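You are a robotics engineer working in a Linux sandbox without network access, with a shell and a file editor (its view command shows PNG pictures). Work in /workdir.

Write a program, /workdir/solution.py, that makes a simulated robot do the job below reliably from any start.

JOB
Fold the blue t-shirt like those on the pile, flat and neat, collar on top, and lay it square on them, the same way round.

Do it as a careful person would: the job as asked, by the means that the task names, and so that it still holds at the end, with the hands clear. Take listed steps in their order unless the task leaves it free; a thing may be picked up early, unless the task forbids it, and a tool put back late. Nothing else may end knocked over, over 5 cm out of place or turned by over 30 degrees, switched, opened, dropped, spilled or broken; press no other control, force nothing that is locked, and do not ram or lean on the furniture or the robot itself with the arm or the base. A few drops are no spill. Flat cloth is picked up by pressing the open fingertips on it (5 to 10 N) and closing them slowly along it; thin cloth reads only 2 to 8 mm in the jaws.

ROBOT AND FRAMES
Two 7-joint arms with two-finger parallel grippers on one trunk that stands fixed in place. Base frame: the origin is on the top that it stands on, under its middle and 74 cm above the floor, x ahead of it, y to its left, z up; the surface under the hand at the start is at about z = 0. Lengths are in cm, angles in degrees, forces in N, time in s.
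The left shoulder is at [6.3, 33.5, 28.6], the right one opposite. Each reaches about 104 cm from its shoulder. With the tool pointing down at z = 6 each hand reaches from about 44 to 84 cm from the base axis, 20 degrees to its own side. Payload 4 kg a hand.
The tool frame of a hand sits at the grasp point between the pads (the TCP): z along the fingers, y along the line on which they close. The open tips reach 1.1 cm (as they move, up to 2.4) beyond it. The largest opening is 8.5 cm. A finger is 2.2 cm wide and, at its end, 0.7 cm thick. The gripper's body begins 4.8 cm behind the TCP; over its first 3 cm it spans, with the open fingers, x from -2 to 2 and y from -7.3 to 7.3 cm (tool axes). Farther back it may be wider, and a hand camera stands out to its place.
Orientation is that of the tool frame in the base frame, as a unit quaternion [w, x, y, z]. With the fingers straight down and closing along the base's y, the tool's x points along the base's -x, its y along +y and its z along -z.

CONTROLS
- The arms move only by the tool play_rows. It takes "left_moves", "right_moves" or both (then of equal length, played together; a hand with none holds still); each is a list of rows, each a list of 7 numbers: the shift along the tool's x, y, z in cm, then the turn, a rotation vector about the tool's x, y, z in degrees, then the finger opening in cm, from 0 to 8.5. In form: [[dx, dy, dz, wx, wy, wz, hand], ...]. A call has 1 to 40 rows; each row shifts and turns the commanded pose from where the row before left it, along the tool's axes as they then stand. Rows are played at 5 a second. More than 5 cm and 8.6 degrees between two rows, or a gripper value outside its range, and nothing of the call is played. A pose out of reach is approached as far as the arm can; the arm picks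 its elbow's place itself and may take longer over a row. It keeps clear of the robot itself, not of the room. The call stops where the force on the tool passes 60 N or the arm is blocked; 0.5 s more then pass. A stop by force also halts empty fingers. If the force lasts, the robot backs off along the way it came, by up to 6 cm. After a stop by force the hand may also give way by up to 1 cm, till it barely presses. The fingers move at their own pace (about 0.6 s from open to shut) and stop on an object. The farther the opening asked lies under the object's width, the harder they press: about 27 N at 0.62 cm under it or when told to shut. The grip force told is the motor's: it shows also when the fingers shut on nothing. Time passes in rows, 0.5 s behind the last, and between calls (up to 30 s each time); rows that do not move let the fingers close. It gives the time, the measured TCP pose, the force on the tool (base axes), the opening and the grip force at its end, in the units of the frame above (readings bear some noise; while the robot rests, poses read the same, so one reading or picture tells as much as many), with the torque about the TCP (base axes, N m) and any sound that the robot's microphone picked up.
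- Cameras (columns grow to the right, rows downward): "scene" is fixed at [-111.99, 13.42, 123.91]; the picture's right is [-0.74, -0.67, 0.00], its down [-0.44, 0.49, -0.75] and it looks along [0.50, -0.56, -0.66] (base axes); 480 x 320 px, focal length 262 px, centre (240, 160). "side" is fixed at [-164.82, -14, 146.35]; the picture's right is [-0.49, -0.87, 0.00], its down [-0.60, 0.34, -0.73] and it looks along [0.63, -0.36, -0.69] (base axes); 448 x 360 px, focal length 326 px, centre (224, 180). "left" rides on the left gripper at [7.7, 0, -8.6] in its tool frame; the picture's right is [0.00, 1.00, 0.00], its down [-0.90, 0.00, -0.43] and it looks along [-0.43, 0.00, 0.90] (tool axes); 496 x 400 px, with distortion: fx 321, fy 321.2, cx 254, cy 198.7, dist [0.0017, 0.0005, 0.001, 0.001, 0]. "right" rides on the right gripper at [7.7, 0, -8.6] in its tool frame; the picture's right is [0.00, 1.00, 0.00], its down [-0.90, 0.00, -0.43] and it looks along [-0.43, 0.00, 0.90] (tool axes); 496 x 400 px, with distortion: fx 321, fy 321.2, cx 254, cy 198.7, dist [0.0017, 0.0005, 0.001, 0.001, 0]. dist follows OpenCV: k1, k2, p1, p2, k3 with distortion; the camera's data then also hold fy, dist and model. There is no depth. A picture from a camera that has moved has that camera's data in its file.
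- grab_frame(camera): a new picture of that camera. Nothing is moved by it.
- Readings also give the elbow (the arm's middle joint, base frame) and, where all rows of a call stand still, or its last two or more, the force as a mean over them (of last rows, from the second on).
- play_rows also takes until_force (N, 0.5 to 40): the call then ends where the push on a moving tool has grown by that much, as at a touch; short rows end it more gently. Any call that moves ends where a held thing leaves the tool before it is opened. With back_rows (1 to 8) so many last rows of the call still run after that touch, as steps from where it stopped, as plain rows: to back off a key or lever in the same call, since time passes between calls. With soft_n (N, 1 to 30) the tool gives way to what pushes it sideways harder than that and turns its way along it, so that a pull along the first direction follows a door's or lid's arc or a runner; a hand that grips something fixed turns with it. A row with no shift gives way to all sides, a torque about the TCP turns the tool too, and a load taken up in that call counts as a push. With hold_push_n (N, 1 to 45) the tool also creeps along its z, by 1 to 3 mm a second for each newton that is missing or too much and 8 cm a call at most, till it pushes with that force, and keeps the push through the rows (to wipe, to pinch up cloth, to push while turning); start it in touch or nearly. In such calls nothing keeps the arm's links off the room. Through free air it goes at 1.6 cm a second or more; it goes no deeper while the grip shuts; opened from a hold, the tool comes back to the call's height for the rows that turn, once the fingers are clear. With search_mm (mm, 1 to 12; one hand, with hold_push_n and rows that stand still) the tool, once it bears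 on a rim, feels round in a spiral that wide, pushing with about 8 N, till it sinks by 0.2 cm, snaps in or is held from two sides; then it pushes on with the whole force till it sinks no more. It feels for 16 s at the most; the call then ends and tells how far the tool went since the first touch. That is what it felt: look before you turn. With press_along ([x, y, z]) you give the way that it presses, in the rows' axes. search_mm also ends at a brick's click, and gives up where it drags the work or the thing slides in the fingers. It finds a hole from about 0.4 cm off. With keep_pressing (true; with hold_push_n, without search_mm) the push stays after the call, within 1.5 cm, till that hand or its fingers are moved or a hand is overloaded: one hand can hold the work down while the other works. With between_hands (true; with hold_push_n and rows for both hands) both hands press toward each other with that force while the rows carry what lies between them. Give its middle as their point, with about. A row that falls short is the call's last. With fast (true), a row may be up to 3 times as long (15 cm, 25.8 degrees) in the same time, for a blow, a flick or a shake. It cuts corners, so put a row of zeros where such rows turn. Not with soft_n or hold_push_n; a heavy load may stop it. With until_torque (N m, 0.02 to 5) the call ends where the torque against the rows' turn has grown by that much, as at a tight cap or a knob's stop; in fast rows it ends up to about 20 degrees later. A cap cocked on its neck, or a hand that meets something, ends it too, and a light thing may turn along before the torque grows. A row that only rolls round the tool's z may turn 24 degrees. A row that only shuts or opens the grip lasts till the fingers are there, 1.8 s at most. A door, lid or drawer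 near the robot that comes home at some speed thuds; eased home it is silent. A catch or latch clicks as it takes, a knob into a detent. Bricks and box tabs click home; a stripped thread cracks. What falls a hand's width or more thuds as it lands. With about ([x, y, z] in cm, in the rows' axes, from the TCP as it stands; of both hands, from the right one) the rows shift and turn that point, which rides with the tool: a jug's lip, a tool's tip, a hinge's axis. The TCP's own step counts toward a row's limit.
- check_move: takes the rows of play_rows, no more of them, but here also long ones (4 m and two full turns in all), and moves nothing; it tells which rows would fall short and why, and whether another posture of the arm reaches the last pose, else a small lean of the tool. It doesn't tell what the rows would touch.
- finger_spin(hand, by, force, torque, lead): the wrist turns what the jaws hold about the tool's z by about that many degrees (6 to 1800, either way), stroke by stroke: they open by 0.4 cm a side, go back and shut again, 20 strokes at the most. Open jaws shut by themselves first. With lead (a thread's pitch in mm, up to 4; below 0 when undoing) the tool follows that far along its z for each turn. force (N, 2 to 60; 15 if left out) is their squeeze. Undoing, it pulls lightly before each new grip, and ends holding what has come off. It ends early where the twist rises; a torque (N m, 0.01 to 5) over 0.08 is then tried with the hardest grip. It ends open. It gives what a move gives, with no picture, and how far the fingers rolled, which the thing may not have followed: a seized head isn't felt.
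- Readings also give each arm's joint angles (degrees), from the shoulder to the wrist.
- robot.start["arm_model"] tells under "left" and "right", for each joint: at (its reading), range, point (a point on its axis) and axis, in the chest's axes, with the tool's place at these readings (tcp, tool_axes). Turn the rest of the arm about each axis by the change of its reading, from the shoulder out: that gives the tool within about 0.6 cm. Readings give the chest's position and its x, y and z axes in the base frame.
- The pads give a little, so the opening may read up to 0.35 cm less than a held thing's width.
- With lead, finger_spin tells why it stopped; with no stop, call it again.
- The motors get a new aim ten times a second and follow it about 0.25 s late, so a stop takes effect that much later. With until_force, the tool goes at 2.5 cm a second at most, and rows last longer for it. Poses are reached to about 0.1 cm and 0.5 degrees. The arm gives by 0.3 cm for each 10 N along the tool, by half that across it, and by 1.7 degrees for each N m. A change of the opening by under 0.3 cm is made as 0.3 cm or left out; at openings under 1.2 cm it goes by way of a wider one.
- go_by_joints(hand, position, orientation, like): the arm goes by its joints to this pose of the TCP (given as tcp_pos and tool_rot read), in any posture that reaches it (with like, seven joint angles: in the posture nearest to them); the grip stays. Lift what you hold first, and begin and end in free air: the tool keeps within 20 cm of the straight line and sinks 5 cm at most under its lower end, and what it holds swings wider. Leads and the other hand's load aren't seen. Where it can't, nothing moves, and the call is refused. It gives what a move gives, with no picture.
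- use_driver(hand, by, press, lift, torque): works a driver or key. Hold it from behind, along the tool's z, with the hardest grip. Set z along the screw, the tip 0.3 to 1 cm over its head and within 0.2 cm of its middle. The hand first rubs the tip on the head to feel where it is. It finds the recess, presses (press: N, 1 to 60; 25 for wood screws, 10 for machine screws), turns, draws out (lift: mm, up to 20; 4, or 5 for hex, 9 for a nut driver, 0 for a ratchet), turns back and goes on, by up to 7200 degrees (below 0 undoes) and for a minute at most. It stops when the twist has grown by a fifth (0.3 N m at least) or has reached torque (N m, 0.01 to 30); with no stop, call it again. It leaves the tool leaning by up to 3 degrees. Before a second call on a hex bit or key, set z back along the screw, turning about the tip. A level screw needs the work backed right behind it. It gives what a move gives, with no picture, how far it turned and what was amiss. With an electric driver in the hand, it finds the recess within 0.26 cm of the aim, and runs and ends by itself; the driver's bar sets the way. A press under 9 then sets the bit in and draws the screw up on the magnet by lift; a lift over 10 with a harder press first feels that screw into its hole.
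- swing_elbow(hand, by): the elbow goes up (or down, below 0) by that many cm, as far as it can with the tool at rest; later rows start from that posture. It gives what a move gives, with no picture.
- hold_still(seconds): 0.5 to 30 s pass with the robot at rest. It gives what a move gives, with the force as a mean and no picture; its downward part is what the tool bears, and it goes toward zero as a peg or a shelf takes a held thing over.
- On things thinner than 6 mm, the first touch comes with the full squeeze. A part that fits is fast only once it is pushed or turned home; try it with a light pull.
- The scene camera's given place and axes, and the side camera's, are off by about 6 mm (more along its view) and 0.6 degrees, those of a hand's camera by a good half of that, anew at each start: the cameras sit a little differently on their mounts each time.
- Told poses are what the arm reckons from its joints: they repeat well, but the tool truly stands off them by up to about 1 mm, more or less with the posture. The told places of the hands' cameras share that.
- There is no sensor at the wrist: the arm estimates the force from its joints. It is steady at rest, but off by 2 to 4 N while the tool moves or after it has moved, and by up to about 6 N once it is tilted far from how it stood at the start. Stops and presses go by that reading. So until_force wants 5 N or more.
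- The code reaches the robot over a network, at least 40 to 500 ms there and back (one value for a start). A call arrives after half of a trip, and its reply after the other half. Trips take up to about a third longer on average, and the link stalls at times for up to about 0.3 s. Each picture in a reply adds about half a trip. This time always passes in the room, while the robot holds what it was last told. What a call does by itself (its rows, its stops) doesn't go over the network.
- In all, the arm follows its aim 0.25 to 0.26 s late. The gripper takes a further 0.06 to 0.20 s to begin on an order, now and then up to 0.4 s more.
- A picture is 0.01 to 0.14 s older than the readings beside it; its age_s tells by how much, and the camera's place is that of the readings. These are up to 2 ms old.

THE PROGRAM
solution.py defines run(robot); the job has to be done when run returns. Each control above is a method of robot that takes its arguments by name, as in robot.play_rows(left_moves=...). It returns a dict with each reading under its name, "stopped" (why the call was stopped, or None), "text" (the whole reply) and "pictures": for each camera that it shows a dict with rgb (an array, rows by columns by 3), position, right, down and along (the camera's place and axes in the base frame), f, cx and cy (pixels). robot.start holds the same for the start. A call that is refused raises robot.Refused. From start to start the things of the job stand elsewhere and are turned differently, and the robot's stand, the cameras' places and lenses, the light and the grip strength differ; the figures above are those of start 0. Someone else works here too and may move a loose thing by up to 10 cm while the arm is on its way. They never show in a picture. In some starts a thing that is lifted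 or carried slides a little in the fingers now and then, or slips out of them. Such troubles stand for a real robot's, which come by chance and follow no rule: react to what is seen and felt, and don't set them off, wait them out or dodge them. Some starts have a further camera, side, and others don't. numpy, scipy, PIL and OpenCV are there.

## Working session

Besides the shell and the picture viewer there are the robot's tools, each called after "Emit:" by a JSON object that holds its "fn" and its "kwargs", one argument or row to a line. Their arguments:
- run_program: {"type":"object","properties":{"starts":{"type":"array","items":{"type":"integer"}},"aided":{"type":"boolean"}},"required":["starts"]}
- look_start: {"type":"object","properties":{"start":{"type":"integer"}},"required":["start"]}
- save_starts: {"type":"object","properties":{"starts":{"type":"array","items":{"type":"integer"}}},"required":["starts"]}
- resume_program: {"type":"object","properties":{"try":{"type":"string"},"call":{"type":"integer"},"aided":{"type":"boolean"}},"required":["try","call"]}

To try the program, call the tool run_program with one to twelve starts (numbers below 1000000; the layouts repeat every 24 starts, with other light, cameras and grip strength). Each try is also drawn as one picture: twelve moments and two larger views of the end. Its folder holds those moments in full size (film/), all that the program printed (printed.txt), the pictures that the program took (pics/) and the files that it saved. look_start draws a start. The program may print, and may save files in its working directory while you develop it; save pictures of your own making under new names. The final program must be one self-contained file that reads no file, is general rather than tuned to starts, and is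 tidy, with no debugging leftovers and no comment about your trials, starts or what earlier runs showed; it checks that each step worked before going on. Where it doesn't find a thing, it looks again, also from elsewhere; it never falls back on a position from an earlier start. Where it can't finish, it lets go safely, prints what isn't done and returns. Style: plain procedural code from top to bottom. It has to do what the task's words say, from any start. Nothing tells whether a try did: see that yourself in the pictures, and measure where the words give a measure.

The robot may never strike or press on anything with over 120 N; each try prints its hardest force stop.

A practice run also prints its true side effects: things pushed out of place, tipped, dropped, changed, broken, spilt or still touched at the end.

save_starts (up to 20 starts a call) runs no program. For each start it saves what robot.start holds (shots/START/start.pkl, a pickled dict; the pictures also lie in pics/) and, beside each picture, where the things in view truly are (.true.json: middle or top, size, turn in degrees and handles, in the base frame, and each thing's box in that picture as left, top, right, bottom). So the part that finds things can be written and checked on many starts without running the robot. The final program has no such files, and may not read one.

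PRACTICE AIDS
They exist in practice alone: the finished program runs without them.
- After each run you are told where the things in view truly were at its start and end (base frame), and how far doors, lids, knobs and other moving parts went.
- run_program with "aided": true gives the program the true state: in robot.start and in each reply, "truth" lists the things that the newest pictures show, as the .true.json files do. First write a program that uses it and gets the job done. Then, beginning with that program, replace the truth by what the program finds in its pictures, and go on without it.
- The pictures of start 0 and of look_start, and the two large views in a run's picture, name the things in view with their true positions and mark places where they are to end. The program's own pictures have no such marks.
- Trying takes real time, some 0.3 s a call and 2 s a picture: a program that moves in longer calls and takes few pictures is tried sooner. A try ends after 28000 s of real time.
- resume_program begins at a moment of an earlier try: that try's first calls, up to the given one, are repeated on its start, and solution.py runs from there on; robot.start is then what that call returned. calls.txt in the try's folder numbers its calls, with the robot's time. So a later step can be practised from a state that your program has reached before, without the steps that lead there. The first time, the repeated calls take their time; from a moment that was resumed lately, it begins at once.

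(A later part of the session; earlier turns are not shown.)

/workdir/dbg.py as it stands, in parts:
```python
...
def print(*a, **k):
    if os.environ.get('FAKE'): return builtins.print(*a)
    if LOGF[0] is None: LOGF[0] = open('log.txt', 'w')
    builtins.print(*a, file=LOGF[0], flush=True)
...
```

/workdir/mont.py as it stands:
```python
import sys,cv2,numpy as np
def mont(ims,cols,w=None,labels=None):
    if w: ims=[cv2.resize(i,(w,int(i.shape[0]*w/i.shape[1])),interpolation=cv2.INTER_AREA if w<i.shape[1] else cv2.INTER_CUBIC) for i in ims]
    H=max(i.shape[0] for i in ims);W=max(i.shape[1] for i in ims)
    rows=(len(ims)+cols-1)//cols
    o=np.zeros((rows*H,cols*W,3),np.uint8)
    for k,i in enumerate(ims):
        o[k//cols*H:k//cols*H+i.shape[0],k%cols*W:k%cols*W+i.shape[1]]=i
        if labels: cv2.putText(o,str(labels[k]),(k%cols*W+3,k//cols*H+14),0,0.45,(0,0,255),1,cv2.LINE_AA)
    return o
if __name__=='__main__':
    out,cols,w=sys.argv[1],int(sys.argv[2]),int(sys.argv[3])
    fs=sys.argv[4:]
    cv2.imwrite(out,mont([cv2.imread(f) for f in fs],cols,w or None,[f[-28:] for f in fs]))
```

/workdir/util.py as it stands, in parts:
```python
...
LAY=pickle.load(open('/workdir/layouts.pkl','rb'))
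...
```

View /workdir/v/a.png

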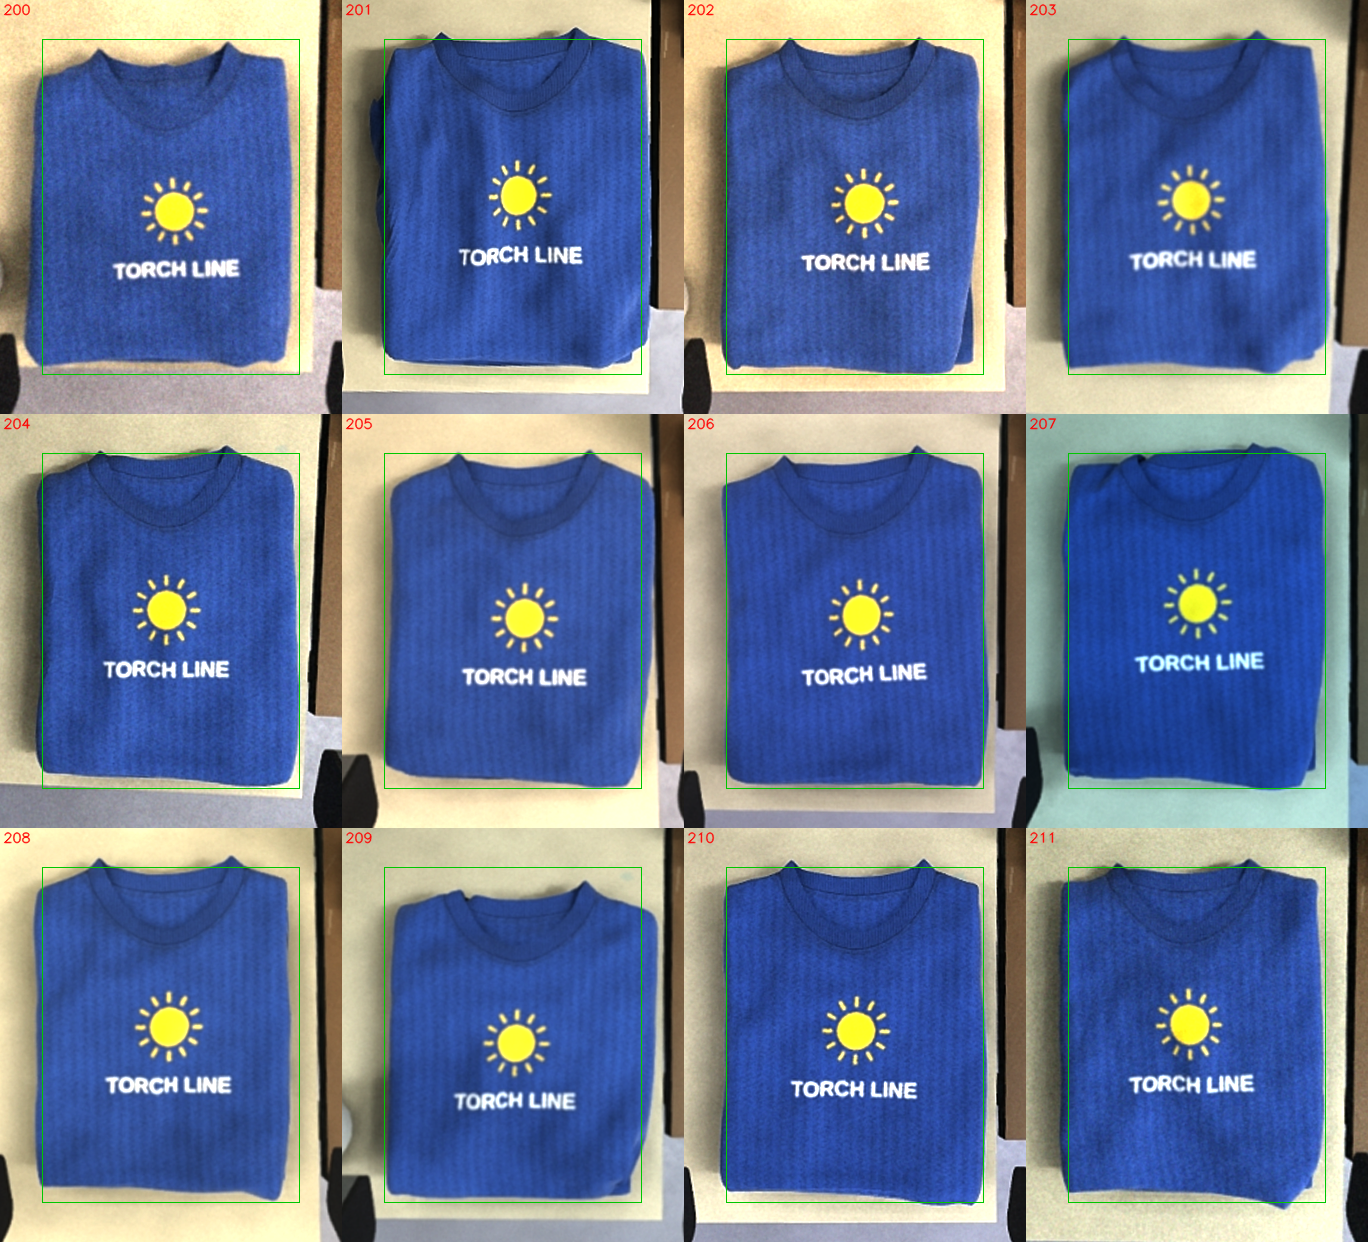

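```bash
cd /workdir; python3 -c "
from util import *
print(LAY[9]['pile']);print(LAY[9].keys())"
```

```text
{'name': 'folded blue t-shirt', 'centre': [57.9, -60.2, 2.9], 'size': [28.6, 37.2, 2.0], 'yaw': -44.0, 'tilt': 0, 'foot_top_z': [2.0, 3.9], 'box': [128, 110, 173, 131]}
dict_keys(['a', 'D', 'pile', 'shirt'])
```

```bash
cd /workdir && python3 ze.py 046 3 13 201,209,202; cat runs/046_start201/calls.txt | cut -c1-110 | sed -n 38,80p
```

```text
201 outline beyond the pile: left 1.6 right 1.3 collar 1.2 fold -0.8 | size 31.5 x 37.5
202 outline beyond the pile: left 0.5 right -0.6 collar -0.1 fold -0.2 | size 28.5 x 36.9
209 outline beyond the pile: left -0.3 right 1.6 collar -1.6 fold -0.4 | size 29.9 x 35.2
38 97.3 s grab_frame
39 98.4 s play_rows
40 99.7 s swing_elbow
41 102.8 s play_rows
42 104.5 s play_rows
43 108.2 s play_rows
44 110.1 s play_rows
45 111.3 s play_rows
46 112.6 s play_rows
47 115.0 s play_rows
48 115.0 s grab_frame
49 117.3 s swing_elbow
50 119.5 s play_rows
51 121.7 s play_rows
52 121.8 s grab_frame
53 127.4 s play_rows
54 130.4 s play_rows
55 131.5 s hold_still
56 138.3 s play_rows
57 139.4 s hold_still
58 147.6 s play_rows
59 150.7 s play_rows
60 153.1 s play_rows
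61 155.9 s play_rows
62 158.7 s go_by_joints
63 167.6 s play_rows
64 175.4 s play_rows
65 177.0 s play_rows
66 185.8 s play_rows
67 193.6 s play_rows
68 194.6 s play_rows
69 196.6 s play_rows
70 196.7 s grab_frame
71 197.8 s play_rows
72 200.4 s play_rows
73 201.4 s play_rows
74 205.3 s play_rows
75 207.2 s play_rows
76 208.4 s play_rows
77 209.7 s play_rows
78 212.5 s play_rows
79 212.6 s grab_frame
```

View /workdir/v/a.png

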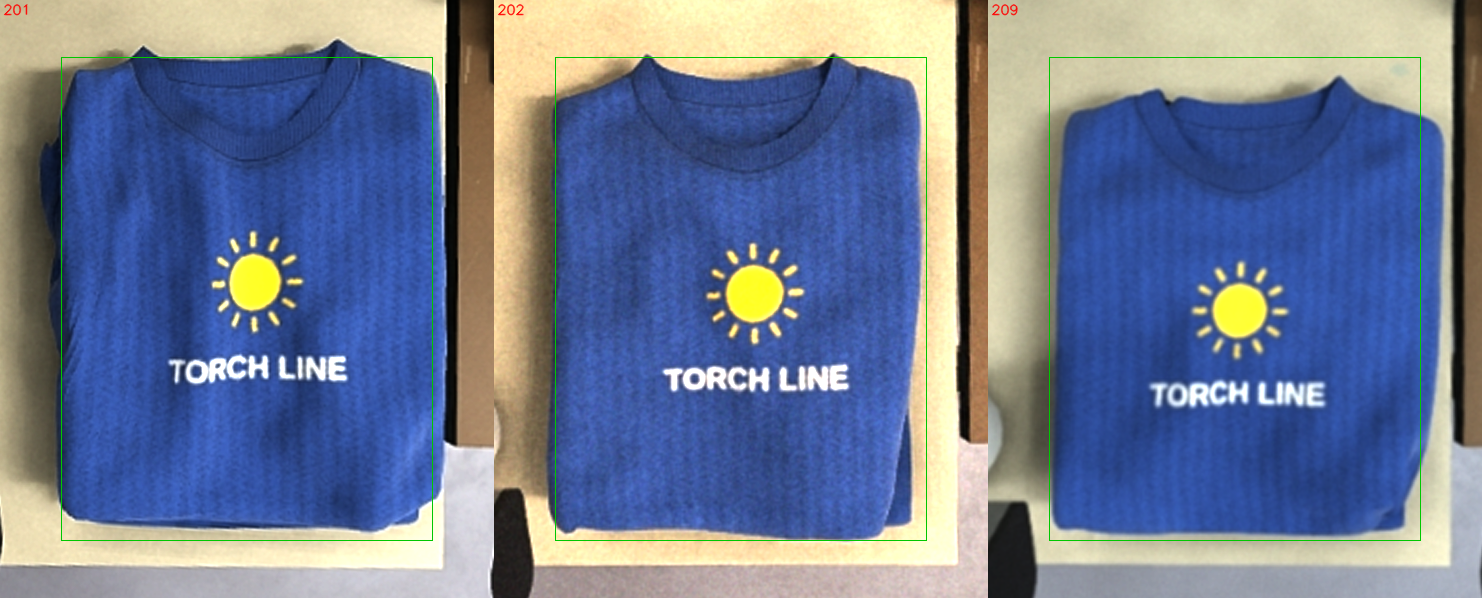

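Emit:
{"fn": "run_program", "kwargs": {
  "starts": [212,213,214,215,216,217,218,219,220,221,222,223]
}}

```text
start 212: the program ran to its end; ended at 240 s after 94 calls; force stops 0; side effects: none; picture: runs/047_start212/film.png
truly, at the start (base frame, cm): blue t-shirt middle [31.1, -18.5, 3.3], its own corners (two of the hem, then the upper outer ends) [[20.0, -37.2, 0.2], [20.6, -0.3, 0.2], [42.2, -11.7, 0.1], [39.7, -23.7, 0.1]], the middle of its top edge [34.8, -19.2, 7.3], 25% lying open; folded blue t-shirt middle [17.3, -59.6, 2.9], turned -89.0 degrees; folded blue t-shirt middle [19.0, -59.1, 0.9], turned -91.0 degrees
truly, at the end (base frame, cm): blue t-shirt middle [14.2, -59.9, 4.9], its own corners (two of the hem, then the upper outer ends) [[28.3, -52.6, 4.1], [24.5, -60.6, 4.1], [18.2, -53.7, 4.0], [20.6, -63.3, 4.8]], the middle of its top edge [32.9, -59.3, 4.3], 30% lying open; folded blue t-shirt middle [16.0, -59.3, 2.9], turned -89.0 degrees; folded blue t-shirt middle [17.4, -59.5, 0.9], turned -89.0 degrees

start 213: the program ran to its end; ended at 262 s after 96 calls; force stops 0; side effects: none; picture: runs/047_start213/film.png
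truly, at the start (base frame, cm): blue t-shirt middle [30.2, -16.4, 3.3], its own corners (two of the hem, then the upper outer ends) [[20.9, -36.2, 0.2], [17.9, 0.6, 0.2], [40.6, -8.6, 0.1], [39.2, -20.8, 0.1]], the middle of its top edge [33.9, -16.8, 7.3], 25% lying open; folded blue t-shirt middle [16.7, -58.9, 2.9], turned -89.0 degrees; folded blue t-shirt middle [18.4, -58.4, 0.9], turned -91.0 degrees; yellow plug middle [29.2, -86.0, 0.6], turned -90.0 degrees
truly, at the end (base frame, cm): blue t-shirt middle [14.7, -57.3, 4.9], its own corners (two of the hem, then the upper outer ends) [[24.5, -50.4, 4.5], [25.9, -58.1, 4.3], [20.9, -51.7, 4.0], [19.9, -61.6, 4.9]], the middle of its top edge [33.8, -56.3, 4.2], 31% lying open; folded blue t-shirt middle [15.8, -57.6, 2.9], turned -89.0 degrees; folded blue t-shirt middle [17.5, -56.6, 0.9], turned -90.0 degrees

start 214: the program ran to its end; ended at 212 s after 80 calls; force stops 0; side effects: none; picture: runs/047_start214/film.png
truly, at the start (base frame, cm): blue t-shirt middle [33.7, -20.2, 3.3], its own corners (two of the hem, then the upper outer ends) [[39.1, -41.3, 0.2], [13.4, -14.8, 0.2], [36.7, -7.5, 0.1], [43.4, -17.8, 0.1]], the middle of its top edge [36.8, -18.1, 7.3], 25% lying open; folded blue t-shirt middle [53.4, -58.2, 2.9], turned -44.0 degrees; folded blue t-shirt middle [54.3, -56.6, 0.9], turned -46.0 degrees
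truly, at the end (base frame, cm): blue t-shirt middle [51.6, -59.9, 5.0], its own corners (two of the hem, then the upper outer ends) [[54.6, -46.4, 4.9], [60.6, -53.5, 4.5], [52.1, -51.9, 4.1], [57.3, -58.7, 4.9]], the middle of its top edge [62.4, -45.1, 4.1], 29% lying open; folded blue t-shirt middle [52.5, -58.9, 2.9], turned -43.0 degrees; folded blue t-shirt middle [53.4, -57.2, 0.9], turned -45.0 degrees

start 215: the program ran to its end; ended at 228 s after 85 calls; force stops 0; side effects: none; picture: runs/047_start215/film.png
truly, at the start (base frame, cm): blue t-shirt middle [33.5, -22.7, 3.3], its own corners (two of the hem, then the upper outer ends) [[36.6, -44.2, 0.2], [13.9, -15.2, 0.2], [37.8, -10.4, 0.1], [43.4, -21.4, 0.1]], the middle of its top edge [36.8, -21.0, 7.3], 25% lying open; folded blue t-shirt middle [53.4, -58.2, 2.9], turned -43.0 degrees; folded blue t-shirt middle [54.2, -56.6, 0.9], turned -45.0 degrees
truly, at the end (base frame, cm): blue t-shirt middle [52.5, -60.1, 4.9], its own corners (two of the hem, then the upper outer ends) [[57.6, -45.5, 4.1], [59.9, -52.5, 4.1], [51.6, -53.0, 4.0], [59.8, -58.5, 4.8]], the middle of its top edge [65.1, -46.1, 4.1], 29% lying open; folded blue t-shirt middle [53.1, -58.9, 2.9], turned -42.0 degrees; folded blue t-shirt middle [53.8, -57.2, 0.9], turned -43.0 degrees

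start 216: the program ran to its end; ended at 217 s after 78 calls; force stops 0; side effects: none; picture: runs/047_start216/film.png
truly, at the start (base frame, cm): blue t-shirt middle [32.8, -20.2, 3.3], its own corners (two of the hem, then the upper outer ends) [[40.0, -40.8, 0.2], [12.1, -16.6, 0.2], [34.7, -7.3, 0.1], [42.3, -17.0, 0.1]], the middle of its top edge [35.7, -17.9, 7.3], 25% lying open; folded blue t-shirt middle [53.4, -58.2, 2.9], turned -44.0 degrees; folded blue t-shirt middle [54.3, -56.6, 0.9], turned -46.0 degrees
truly, at the end (base frame, cm): blue t-shirt middle [52.0, -58.7, 4.9], its own corners (two of the hem, then the upper outer ends) [[56.2, -46.4, 5.0], [60.4, -51.7, 4.3], [52.8, -50.6, 4.0], [57.8, -56.0, 5.7]], the middle of its top edge [64.8, -45.3, 4.1], 30% lying open; folded blue t-shirt middle [52.7, -58.3, 2.9], turned -44.0 degrees; folded blue t-shirt middle [53.6, -56.7, 0.9], turned -45.0 degrees

start 217: the program ran to its end; ended at 271 s after 89 calls; force stops 0; side effects: none; picture: runs/047_start217/film.png
truly, at the start (base frame, cm): blue t-shirt middle [29.4, -17.0, 3.3], its own corners (two of the hem, then the upper outer ends) [[14.9, -33.3, 0.2], [22.5, 2.8, 0.2], [41.6, -12.4, 0.1], [36.8, -23.8, 0.1]], the middle of its top edge [32.8, -18.4, 7.3], 25% lying open; folded blue t-shirt middle [19.8, -57.8, 2.9], turned -93.0 degrees; folded blue t-shirt middle [21.5, -57.9, 0.9], turned -96.0 degrees
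truly, at the end (base frame, cm): blue t-shirt middle [17.8, -56.8, 5.1], its own corners (two of the hem, then the upper outer ends) [[29.9, -54.6, 4.7], [25.7, -56.6, 4.4], [22.3, -50.9, 4.0], [24.1, -60.7, 4.6]], the middle of its top edge [37.2, -57.8, 4.1], 29% lying open; folded blue t-shirt middle [19.6, -56.7, 2.9], turned -93.0 degrees; folded blue t-shirt middle [21.1, -56.4, 0.9], turned -93.0 degrees

start 218: the program ran to its end; ended at 243 s after 85 calls; force stops 0; side effects: none; picture: runs/047_start218/film.png
truly, at the start (base frame, cm): blue t-shirt middle [38.8, -23.8, 3.3], its own corners (two of the hem, then the upper outer ends) [[45.1, -44.6, 0.2], [18.3, -19.2, 0.2], [41.3, -11.0, 0.1], [48.4, -21.0, 0.1]], the middle of its top edge [41.8, -21.6, 7.3], 25% lying open; folded blue t-shirt middle [55.9, -61.8, 2.9], turned -46.0 degrees; folded blue t-shirt middle [56.9, -60.5, 0.9], turned -49.0 degrees
truly, at the end (base frame, cm): blue t-shirt middle [54.4, -64.0, 5.0], its own corners (two of the hem, then the upper outer ends) [[59.8, -52.5, 4.6], [65.1, -55.9, 4.1], [54.8, -58.4, 4.0], [59.9, -65.1, 4.9]], the middle of its top edge [67.5, -52.2, 4.2], 29% lying open; folded blue t-shirt middle [55.5, -62.6, 2.9], turned -46.0 degrees; folded blue t-shirt middle [56.7, -61.2, 0.9], turned -47.0 degrees

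start 219: the program ran to its end; ended at 238 s after 93 calls; force stops 0; side effects: none; picture: runs/047_start219/film.png
truly, at the start (base frame, cm): blue t-shirt middle [30.5, -18.6, 3.3], its own corners (two of the hem, then the upper outer ends) [[19.4, -37.3, 0.2], [20.0, -0.4, 0.2], [41.6, -11.8, 0.1], [39.1, -23.8, 0.1]], the middle of its top edge [34.2, -19.3, 7.3], 25% lying open; folded blue t-shirt middle [16.7, -58.9, 2.9], turned -89.0 degrees; folded blue t-shirt middle [18.4, -58.4, 0.9], turned -91.0 degrees
truly, at the end (base frame, cm): blue t-shirt middle [14.8, -57.7, 4.8], its own corners (two of the hem, then the upper outer ends) [[29.0, -52.4, 4.1], [25.9, -59.9, 4.2], [20.1, -52.7, 4.0], [21.7, -61.7, 4.9]], the middle of its top edge [33.8, -56.7, 4.1], 31% lying open; folded blue t-shirt middle [15.2, -57.9, 2.9], turned -88.0 degrees; folded blue t-shirt middle [16.9, -58.1, 0.9], turned -89.0 degrees

start 220: the program ran to its end; ended at 227 s after 87 calls; force stops 0; side effects: none; picture: runs/047_start220/film.png
truly, at the start (base frame, cm): blue t-shirt middle [40.6, -24.0, 3.3], its own corners (two of the hem, then the upper outer ends) [[46.4, -45.0, 0.2], [20.2, -19.0, 0.2], [43.3, -11.3, 0.1], [50.3, -21.4, 0.1]], the middle of its top edge [43.6, -21.8, 7.3], 25% lying open; folded blue t-shirt middle [57.7, -60.8, 2.9], turned -42.0 degrees; folded blue t-shirt middle [58.3, -59.2, 0.9], turned -45.0 degrees
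truly, at the end (base frame, cm): blue t-shirt middle [55.3, -62.8, 4.9], its own corners (two of the hem, then the upper outer ends) [[60.4, -50.9, 4.5], [63.7, -57.2, 4.4], [55.3, -55.2, 4.0], [62.8, -59.1, 4.9]], the middle of its top edge [68.2, -48.2, 4.1], 31% lying open; folded blue t-shirt middle [56.9, -61.4, 2.9], turned -42.0 degrees; folded blue t-shirt middle [57.6, -59.6, 0.9], turned -43.0 degrees

start 221: the program ran to its end; ended at 233 s after 85 calls; force stops 0; side effects: none; picture: runs/047_start221/film.png
truly, at the start (base frame, cm): blue t-shirt middle [36.2, -25.6, 3.3], its own corners (two of the hem, then the upper outer ends) [[36.2, -47.4, 0.2], [17.9, -15.3, 0.2], [42.3, -14.1, 0.1], [46.3, -25.8, 0.1]], the middle of its top edge [39.7, -24.4, 7.3], 25% lying open; folded blue t-shirt middle [56.8, -60.3, 2.9], turned -48.0 degrees; folded blue t-shirt middle [58.0, -59.1, 0.9], turned -50.0 degrees
truly, at the end (base frame, cm): blue t-shirt middle [55.4, -60.9, 5.0], its own corners (two of the hem, then the upper outer ends) [[62.9, -48.8, 4.4], [64.7, -54.7, 4.1], [55.4, -55.5, 4.0], [61.2, -58.7, 4.8]], the middle of its top edge [69.3, -48.4, 4.1], 29% lying open; folded blue t-shirt middle [56.1, -60.7, 2.9], turned -47.0 degrees; folded blue t-shirt middle [57.5, -59.3, 0.9], turned -49.0 degrees

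start 222: the program ran to its end; ended at 217 s after 83 calls; force stops 0; side effects: none; picture: runs/047_start222/film.png
truly, at the start (base frame, cm): blue t-shirt middle [34.7, -17.3, 3.3], its own corners (two of the hem, then the upper outer ends) [[42.3, -37.7, 0.2], [13.9, -14.2, 0.2], [36.3, -4.4, 0.1], [44.1, -13.9, 0.1]], the middle of its top edge [37.5, -14.9, 7.3], 25% lying open; folded blue t-shirt middle [53.4, -58.2, 2.9], turned -44.0 degrees; folded blue t-shirt middle [54.3, -56.6, 0.9], turned -46.0 degrees
truly, at the end (base frame, cm): blue t-shirt middle [51.5, -58.8, 4.9], its own corners (two of the hem, then the upper outer ends) [[56.7, -47.2, 4.5], [61.6, -53.5, 4.4], [51.4, -51.0, 4.0], [59.4, -56.3, 5.4]], the middle of its top edge [64.3, -44.4, 4.1], 30% lying open; folded blue t-shirt middle [52.5, -58.3, 2.9], turned -43.0 degrees; folded blue t-shirt middle [53.3, -56.6, 0.9], turned -44.0 degrees

start 223: the program ran to its end; ended at 208 s after 69 calls; force stops 0; side effects: none; picture: runs/047_start223/film.png
truly, at the start (base frame, cm): blue t-shirt middle [17.1, -7.5, 3.3], its own corners (two of the hem, then the upper outer ends) [[25.9, -27.4, 0.2], [-3.8, -5.5, 0.2], [18.0, 5.5, 0.1], [26.3, -3.5, 0.1]], the middle of its top edge [19.8, -4.9, 7.3], 24% lying open; folded blue t-shirt middle [38.0, -44.7, 2.9], turned -44.0 degrees; folded blue t-shirt middle [38.9, -43.2, 0.9], turned -47.0 degrees; yellow lead middle [60.8, -64.5, 0.2]; yellow plug middle [67.3, -54.3, 0.6], turned -45.0 degrees; yellow plug middle [71.0, -58.0, 0.6], turned -45.0 degrees
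truly, at the end (base frame, cm): blue t-shirt middle [37.5, -45.5, 4.9], its own corners (two of the hem, then the upper outer ends) [[44.0, -33.2, 4.1], [47.4, -38.4, 4.2], [39.2, -36.7, 4.0], [41.9, -42.3, 5.4]], the middle of its top edge [49.9, -31.8, 4.2], 30% lying open; folded blue t-shirt middle [38.0, -44.7, 2.9], turned -44.0 degrees
```

```bash
cd /workdir; cat >> ends.txt <<'E'
047 212 16.0 -59.3 -89
047 213 15.8 -57.6 -89
047 214 52.5 -58.9 -43
047 215 53.1 -58.9 -42
047 216 52.7 -58.3 -44
047 217 19.6 -56.7 -93
047 218 55.5 -62.6 -46
047 219 15.2 -57.9 -88
047 220 56.9 -61.4 -42
047 221 56.1 -60.7 -47
047 222 52.5 -58.3 -43
047 223 38.0 -44.7 -44
E
cat runs/047_*/printed.txt; python3 ze.py 047 4 9
```

```text
212 outline beyond the pile: left -0.1 right 1.5 collar -0.0 fold 0.2 | size 30.0 x 37.3
213 outline beyond the pile: left 0.8 right -0.3 collar 0.1 fold -0.5 | size 29.1 x 36.8
214 outline beyond the pile: left 1.3 right 1.0 collar 0.1 fold -0.2 | size 30.9 x 37.1
215 outline beyond the pile: left -0.2 right 0.8 collar 0.4 fold -0.2 | size 29.2 x 37.4
216 outline beyond the pile: left 1.0 right -0.6 collar 0.4 fold -0.6 | size 29.0 x 37.0
217 outline beyond the pile: left 0.5 right -0.3 collar 0.5 fold -0.3 | size 28.8 x 37.4
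218 outline beyond the pile: left 0.3 right 1.1 collar -1.5 fold -0.2 | size 30.0 x 35.6
219 outline beyond the pile: left 1.0 right -0.3 collar 0.2 fold -0.3 | size 29.3 x 37.1
220 outline beyond the pile: left 0.9 right -0.7 collar 0.4 fold 1.1 | size 28.8 x 38.7
221 outline beyond the pile: left 0.7 right -0.4 collar 0.8 fold -1.0 | size 28.9 x 37.0
222 outline beyond the pile: left 1.5 right -0.5 collar 0.5 fold -0.6 | size 29.6 x 37.1
223 outline beyond the pile: left -0.3 right 0.8 collar -0.0 fold -0.3 | size 29.1 x 36.9
```

View /workdir/v/a.png

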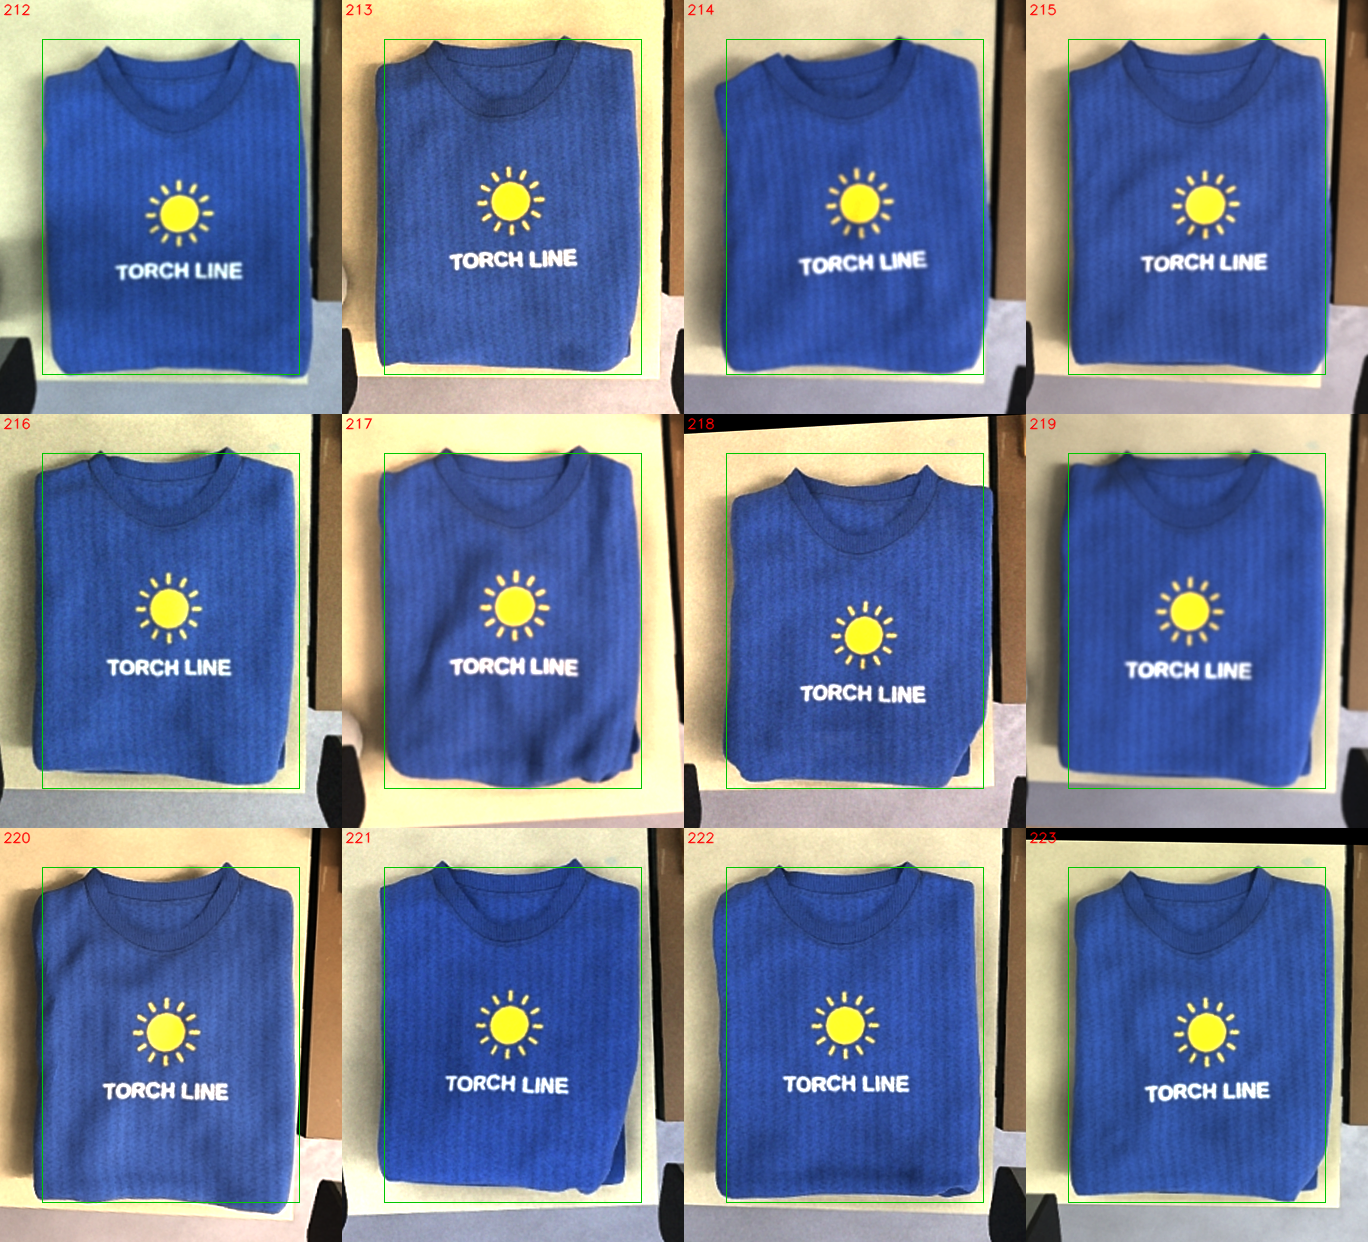

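```bash
cd /workdir && python3 - <<'E'
import glob,re,numpy as np
n=0;big=[];cs=[]
for f in sorted(glob.glob('runs/0[34]*/log.txt')):
    t=open(f).read()
    c=[np.hypot(float(a),float(b)) for a,b in re.findall(r'\* corner \[([-\d.]+), ([-\d.]+)\]',t)]
    cs+=[(round(x,1),f.split('/')[1]) for x in c if x>1.5]
    p=re.findall(r"\* pile .*?\('F', \[([-\d.]+), ([-\d.]+)\], ([-\d.]+)\)",t)
    if len(p)>=2:
        n+=1;d=np.hypot(float(p[0][0])-float(p[1][0]),float(p[0][1])-float(p[1][1]))
        if d>1.2: big.append((round(d,1),f.split('/')[1]))
print(n,big[:40]);print(cs[:40])
E
grep -l "left the tool" runs/*/log.txt | tr '\n' ' '
```

```text
125 [(np.float64(14.2), '031_start0'), (np.float64(14.7), '031_start11'), (np.float64(14.7), '031_start12'), (np.float64(14.3), '031_start13'), (np.float64(15.5), '031_start14'), (np.float64(18.2), '031_start15'), (np.float64(14.2), '031_start16'), (np.float64(14.7), '031_start19'), (np.float64(20.9), '031_start2'), (np.float64(24.4), '031_start3'), (np.float64(14.6), '031_start6'), (np.float64(14.0), '035_start0'), (np.float64(13.2), '035_start11'), (np.float64(14.9), '035_start12'), (np.float64(13.9), '035_start13'), (np.float64(14.5), '035_start14'), (np.float64(18.3), '035_start15'), (np.float64(14.4), '035_start16'), (np.float64(14.7), '035_start18'), (np.float64(14.6), '035_start19'), (np.float64(20.9), '035_start2'), (np.float64(24.1), '035_start3'), (np.float64(14.6), '035_start6'), (np.float64(13.7), '036_start0'), (np.float64(13.0), '036_start11'), (np.float64(14.2), '036_start12'), (np.float64(13.7), '036_start13'), (np.float64(14.0), '036_start14'), (np.float64(17.8), '036_start15'), (np.float64(14.2), '036_start18'), (np.float64(15.6), '036_start19'), (np.float64(19.9), '036_start2'), (np.float64(23.7), '036_start3'),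 (np.float64(20.6), '037_start1'), (np.float64(23.3), '037_start10'), (np.float64(22.5), '037_start17'), (np.float64(24.0), '037_start20'), (np.float64(23.0), '037_start21'), (np.float64(13.7), '037_start22'), (np.float64(23.5), '037_start3')]
[(np.float64(1.5), '035_start16'), (np.float64(1.5), '036_start16'), (np.float64(1.9), '036_start3'), (np.float64(1.6), '039_start49'), (np.float64(1.6), '042_start127'), (np.float64(140.0), '043_start151'), (np.float64(140.0), '043_start175'), (np.float64(2.3), '045_start169')]
runs/022_start39/log.txt runs/027_start3/log.txt runs/028_start12/log.txt runs/029_start3/log.txt runs/035_start15/log.txt runs/035_start3/log.txt runs/036_start6/log.txt runs/037_start1/log.txt runs/037_start10/log.txt runs/037_start20/log.txt runs/037_start21/log.txt runs/037_start23/log.txt runs/037_start3/log.txt runs/037_start8/log.txt runs/037_start9/log.txt runs/039_start49/log.txt runs/039_start51/log.txt runs/039_start56/log.txt runs/039_start58/log.txt runs/040_start65/log.txt runs/040_start69/log.txt runs/040_start70/log.txt runs/042_start73/log.txt runs/043_start128/log.txt runs/043_start145/log.txt runs/043_start159/log.txt runs/044_start154/log.txt runs/044_start164/log.txt runs/045_start169/log.txt runs/045_start171/log.txt runs/045_start176/log.txt runs/045_start178/log.txt runs/045_start183/log.txt runs/045_start185/log.txt runs/045_start188/log.txt 
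```

```bash
cd /workdir && python3 - <<'E'
import glob,re,numpy as np
n=0;big=[]
for f in sorted(glob.glob('runs/04[2-5]*/log.txt')):
    t=open(f).read()
    p=re.findall(r"\* pile .*?\('F', \[([-\d.]+), ([-\d.]+)\], ([-\d.]+)\)",t)
    if len(p)>=2:
        n+=1;d=np.hypot(float(p[0][0])-float(p[1][0]),float(p[0][1])-float(p[1][1]))
        if d>1.0: big.append((round(float(d),1),f.split('/')[1]))
print(n,big[:20])
E
grep -H "left the tool" runs/04[3-5]*/log.txt | cut -c6-330 | head -14
```

```text
46 [(1.1, '042_start76'), (1.1, '042_start79'), (1.0, '043_start132'), (1.1, '044_start156'), (1.0, '044_start157'), (1.4, '044_start160'), (1.2, '044_start161'), (1.7, '045_start171'), (1.2, '045_start188')]
043_start128/log.txt:[1826s t=238.3] play stopped in row 2 (right hand): the held thing left the tool; the commanded pose is now the measured one l:[61.8, 19.9, 38.4] [0, 0, 137] F[0, -2, 0] o8.53 r:[18.4, 29.2, 1.9] [0, -18, 271] F[0, 2, -1] o8.5
043_start145/log.txt:[1661s t=214.2] play stopped in row 3 (right hand): the held thing left the tool; the commanded pose is now the measured one l:[58.5, 20.0, 38.3] [0, 0, 133] F[-2, 0, 0] o8.52 r:[17.6, 26.7, 1.7] [-1, -27, 268] F[0, 0, -1] o8.52
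043_start159/log.txt:[1592s t=221.1] play stopped in row 2 (right hand): the held thing left the tool; the commanded pose is now the measured one l:[61.2, 20.0, 38.4] [0, 0, 138] F[-1, 0, -1] o8.47 r:[17.6, 29.4, 1.9] [1, -18, 272] F[-1, -2, 2] o8.53
044_start154/log.txt:[1689s t=247.4] play stopped in row 2 (right hand): the held thing left the tool; the commanded pose is now the measured one l:[61.5, 20.0, 38.3] [0, 0, 136] F[2, -2, -1] o8.48 r:[19.0, 28.5, 1.7] [-1, -27, 269] F[-1, -1, 0] o8.53
044_start164/log.txt:[1744s t=244.9] play stopped in row 2 (right hand): the held thing left the tool; the commanded pose is now the measured one l:[61.7, 20.0, 38.4] [0, 0, 138] F[1, 0, -1] o8.51 r:[17.4, 29.6, 1.8] [0, -18, 271] F[1, 0, -1] o8.48
045_start169/log.txt:[1780s t=266.2] play stopped in row 3 (right hand): the held thing left the tool; the commanded pose is now the measured one l:[59.3, 20.0, 38.4] [0, 0, 148] F[0, 0, 1] o8.52 r:[17.7, 27.6, 1.7] [-2, -27, 267] F[0, 1, -1] o8.52
045_start171/log.txt:[1724s t=281.7] play stopped in row 2 (right hand): the held thing left the tool; the commanded pose is now the measured one l:[61.9, 20.0, 38.4] [0, 0, 136] F[-2, 1, 0] o8.53 r:[17.7, 29.5, 1.8] [0, -18, 270] F[2, 0, 1] o8.53
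045_start176/log.txt:[1971s t=268.5] play stopped in row 2 (right hand): the held thing left the tool; the commanded pose is now the measured one l:[61.8, 20.0, 38.3] [0, 0, 136] F[0, -1, -1] o8.53 r:[18.3, 28.3, 1.8] [0, -18, 271] F[-1, -2, 0] o8.53
045_start178/log.txt:[1830s t=287.1] play stopped in row 2 (right hand): the held thing left the tool; the commanded pose is now the measured one l:[61.2, 20.0, 38.4] [0, 0, 137] F[1, 2, 3] o8.51 r:[16.9, 29.1, 1.8] [0, -18, 270] F[0, -2, 0] o8.51
045_start183/log.txt:[942s t=116.3] play stopped in row 2 (right hand): the held thing left the tool; the commanded pose is now the measured one l:[50.8, 20.1, 38.3] [4, -4, 134] F[1, -1, -2] o8.47 r:[0.3, 49.7, 1.6] [9, 0, 1] F[1, -2, -1] o8.5
045_start185/log.txt:[1711s t=258.4] play stopped in row 2 (right hand): the held thing left the tool; the commanded pose is now the measured one l:[60.7, 20.1, 38.4] [0, 0, 137] F[-1, -1, 0] o8.47 r:[17.2, 28.9, 1.8] [0, -18, 270] F[2, -2, 3] o8.52
045_start188/log.txt:[1841s t=280.2] play stopped in row 2 (right hand): the held thing left the tool; the commanded pose is now the measured one l:[61.5, 20.0, 38.3] [0, 0, 136] F[-1, 0, 0] o8.51 r:[17.2, 28.6, 1.8] [0, -27, 270] F[-1, 0, -2] o8.51
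```

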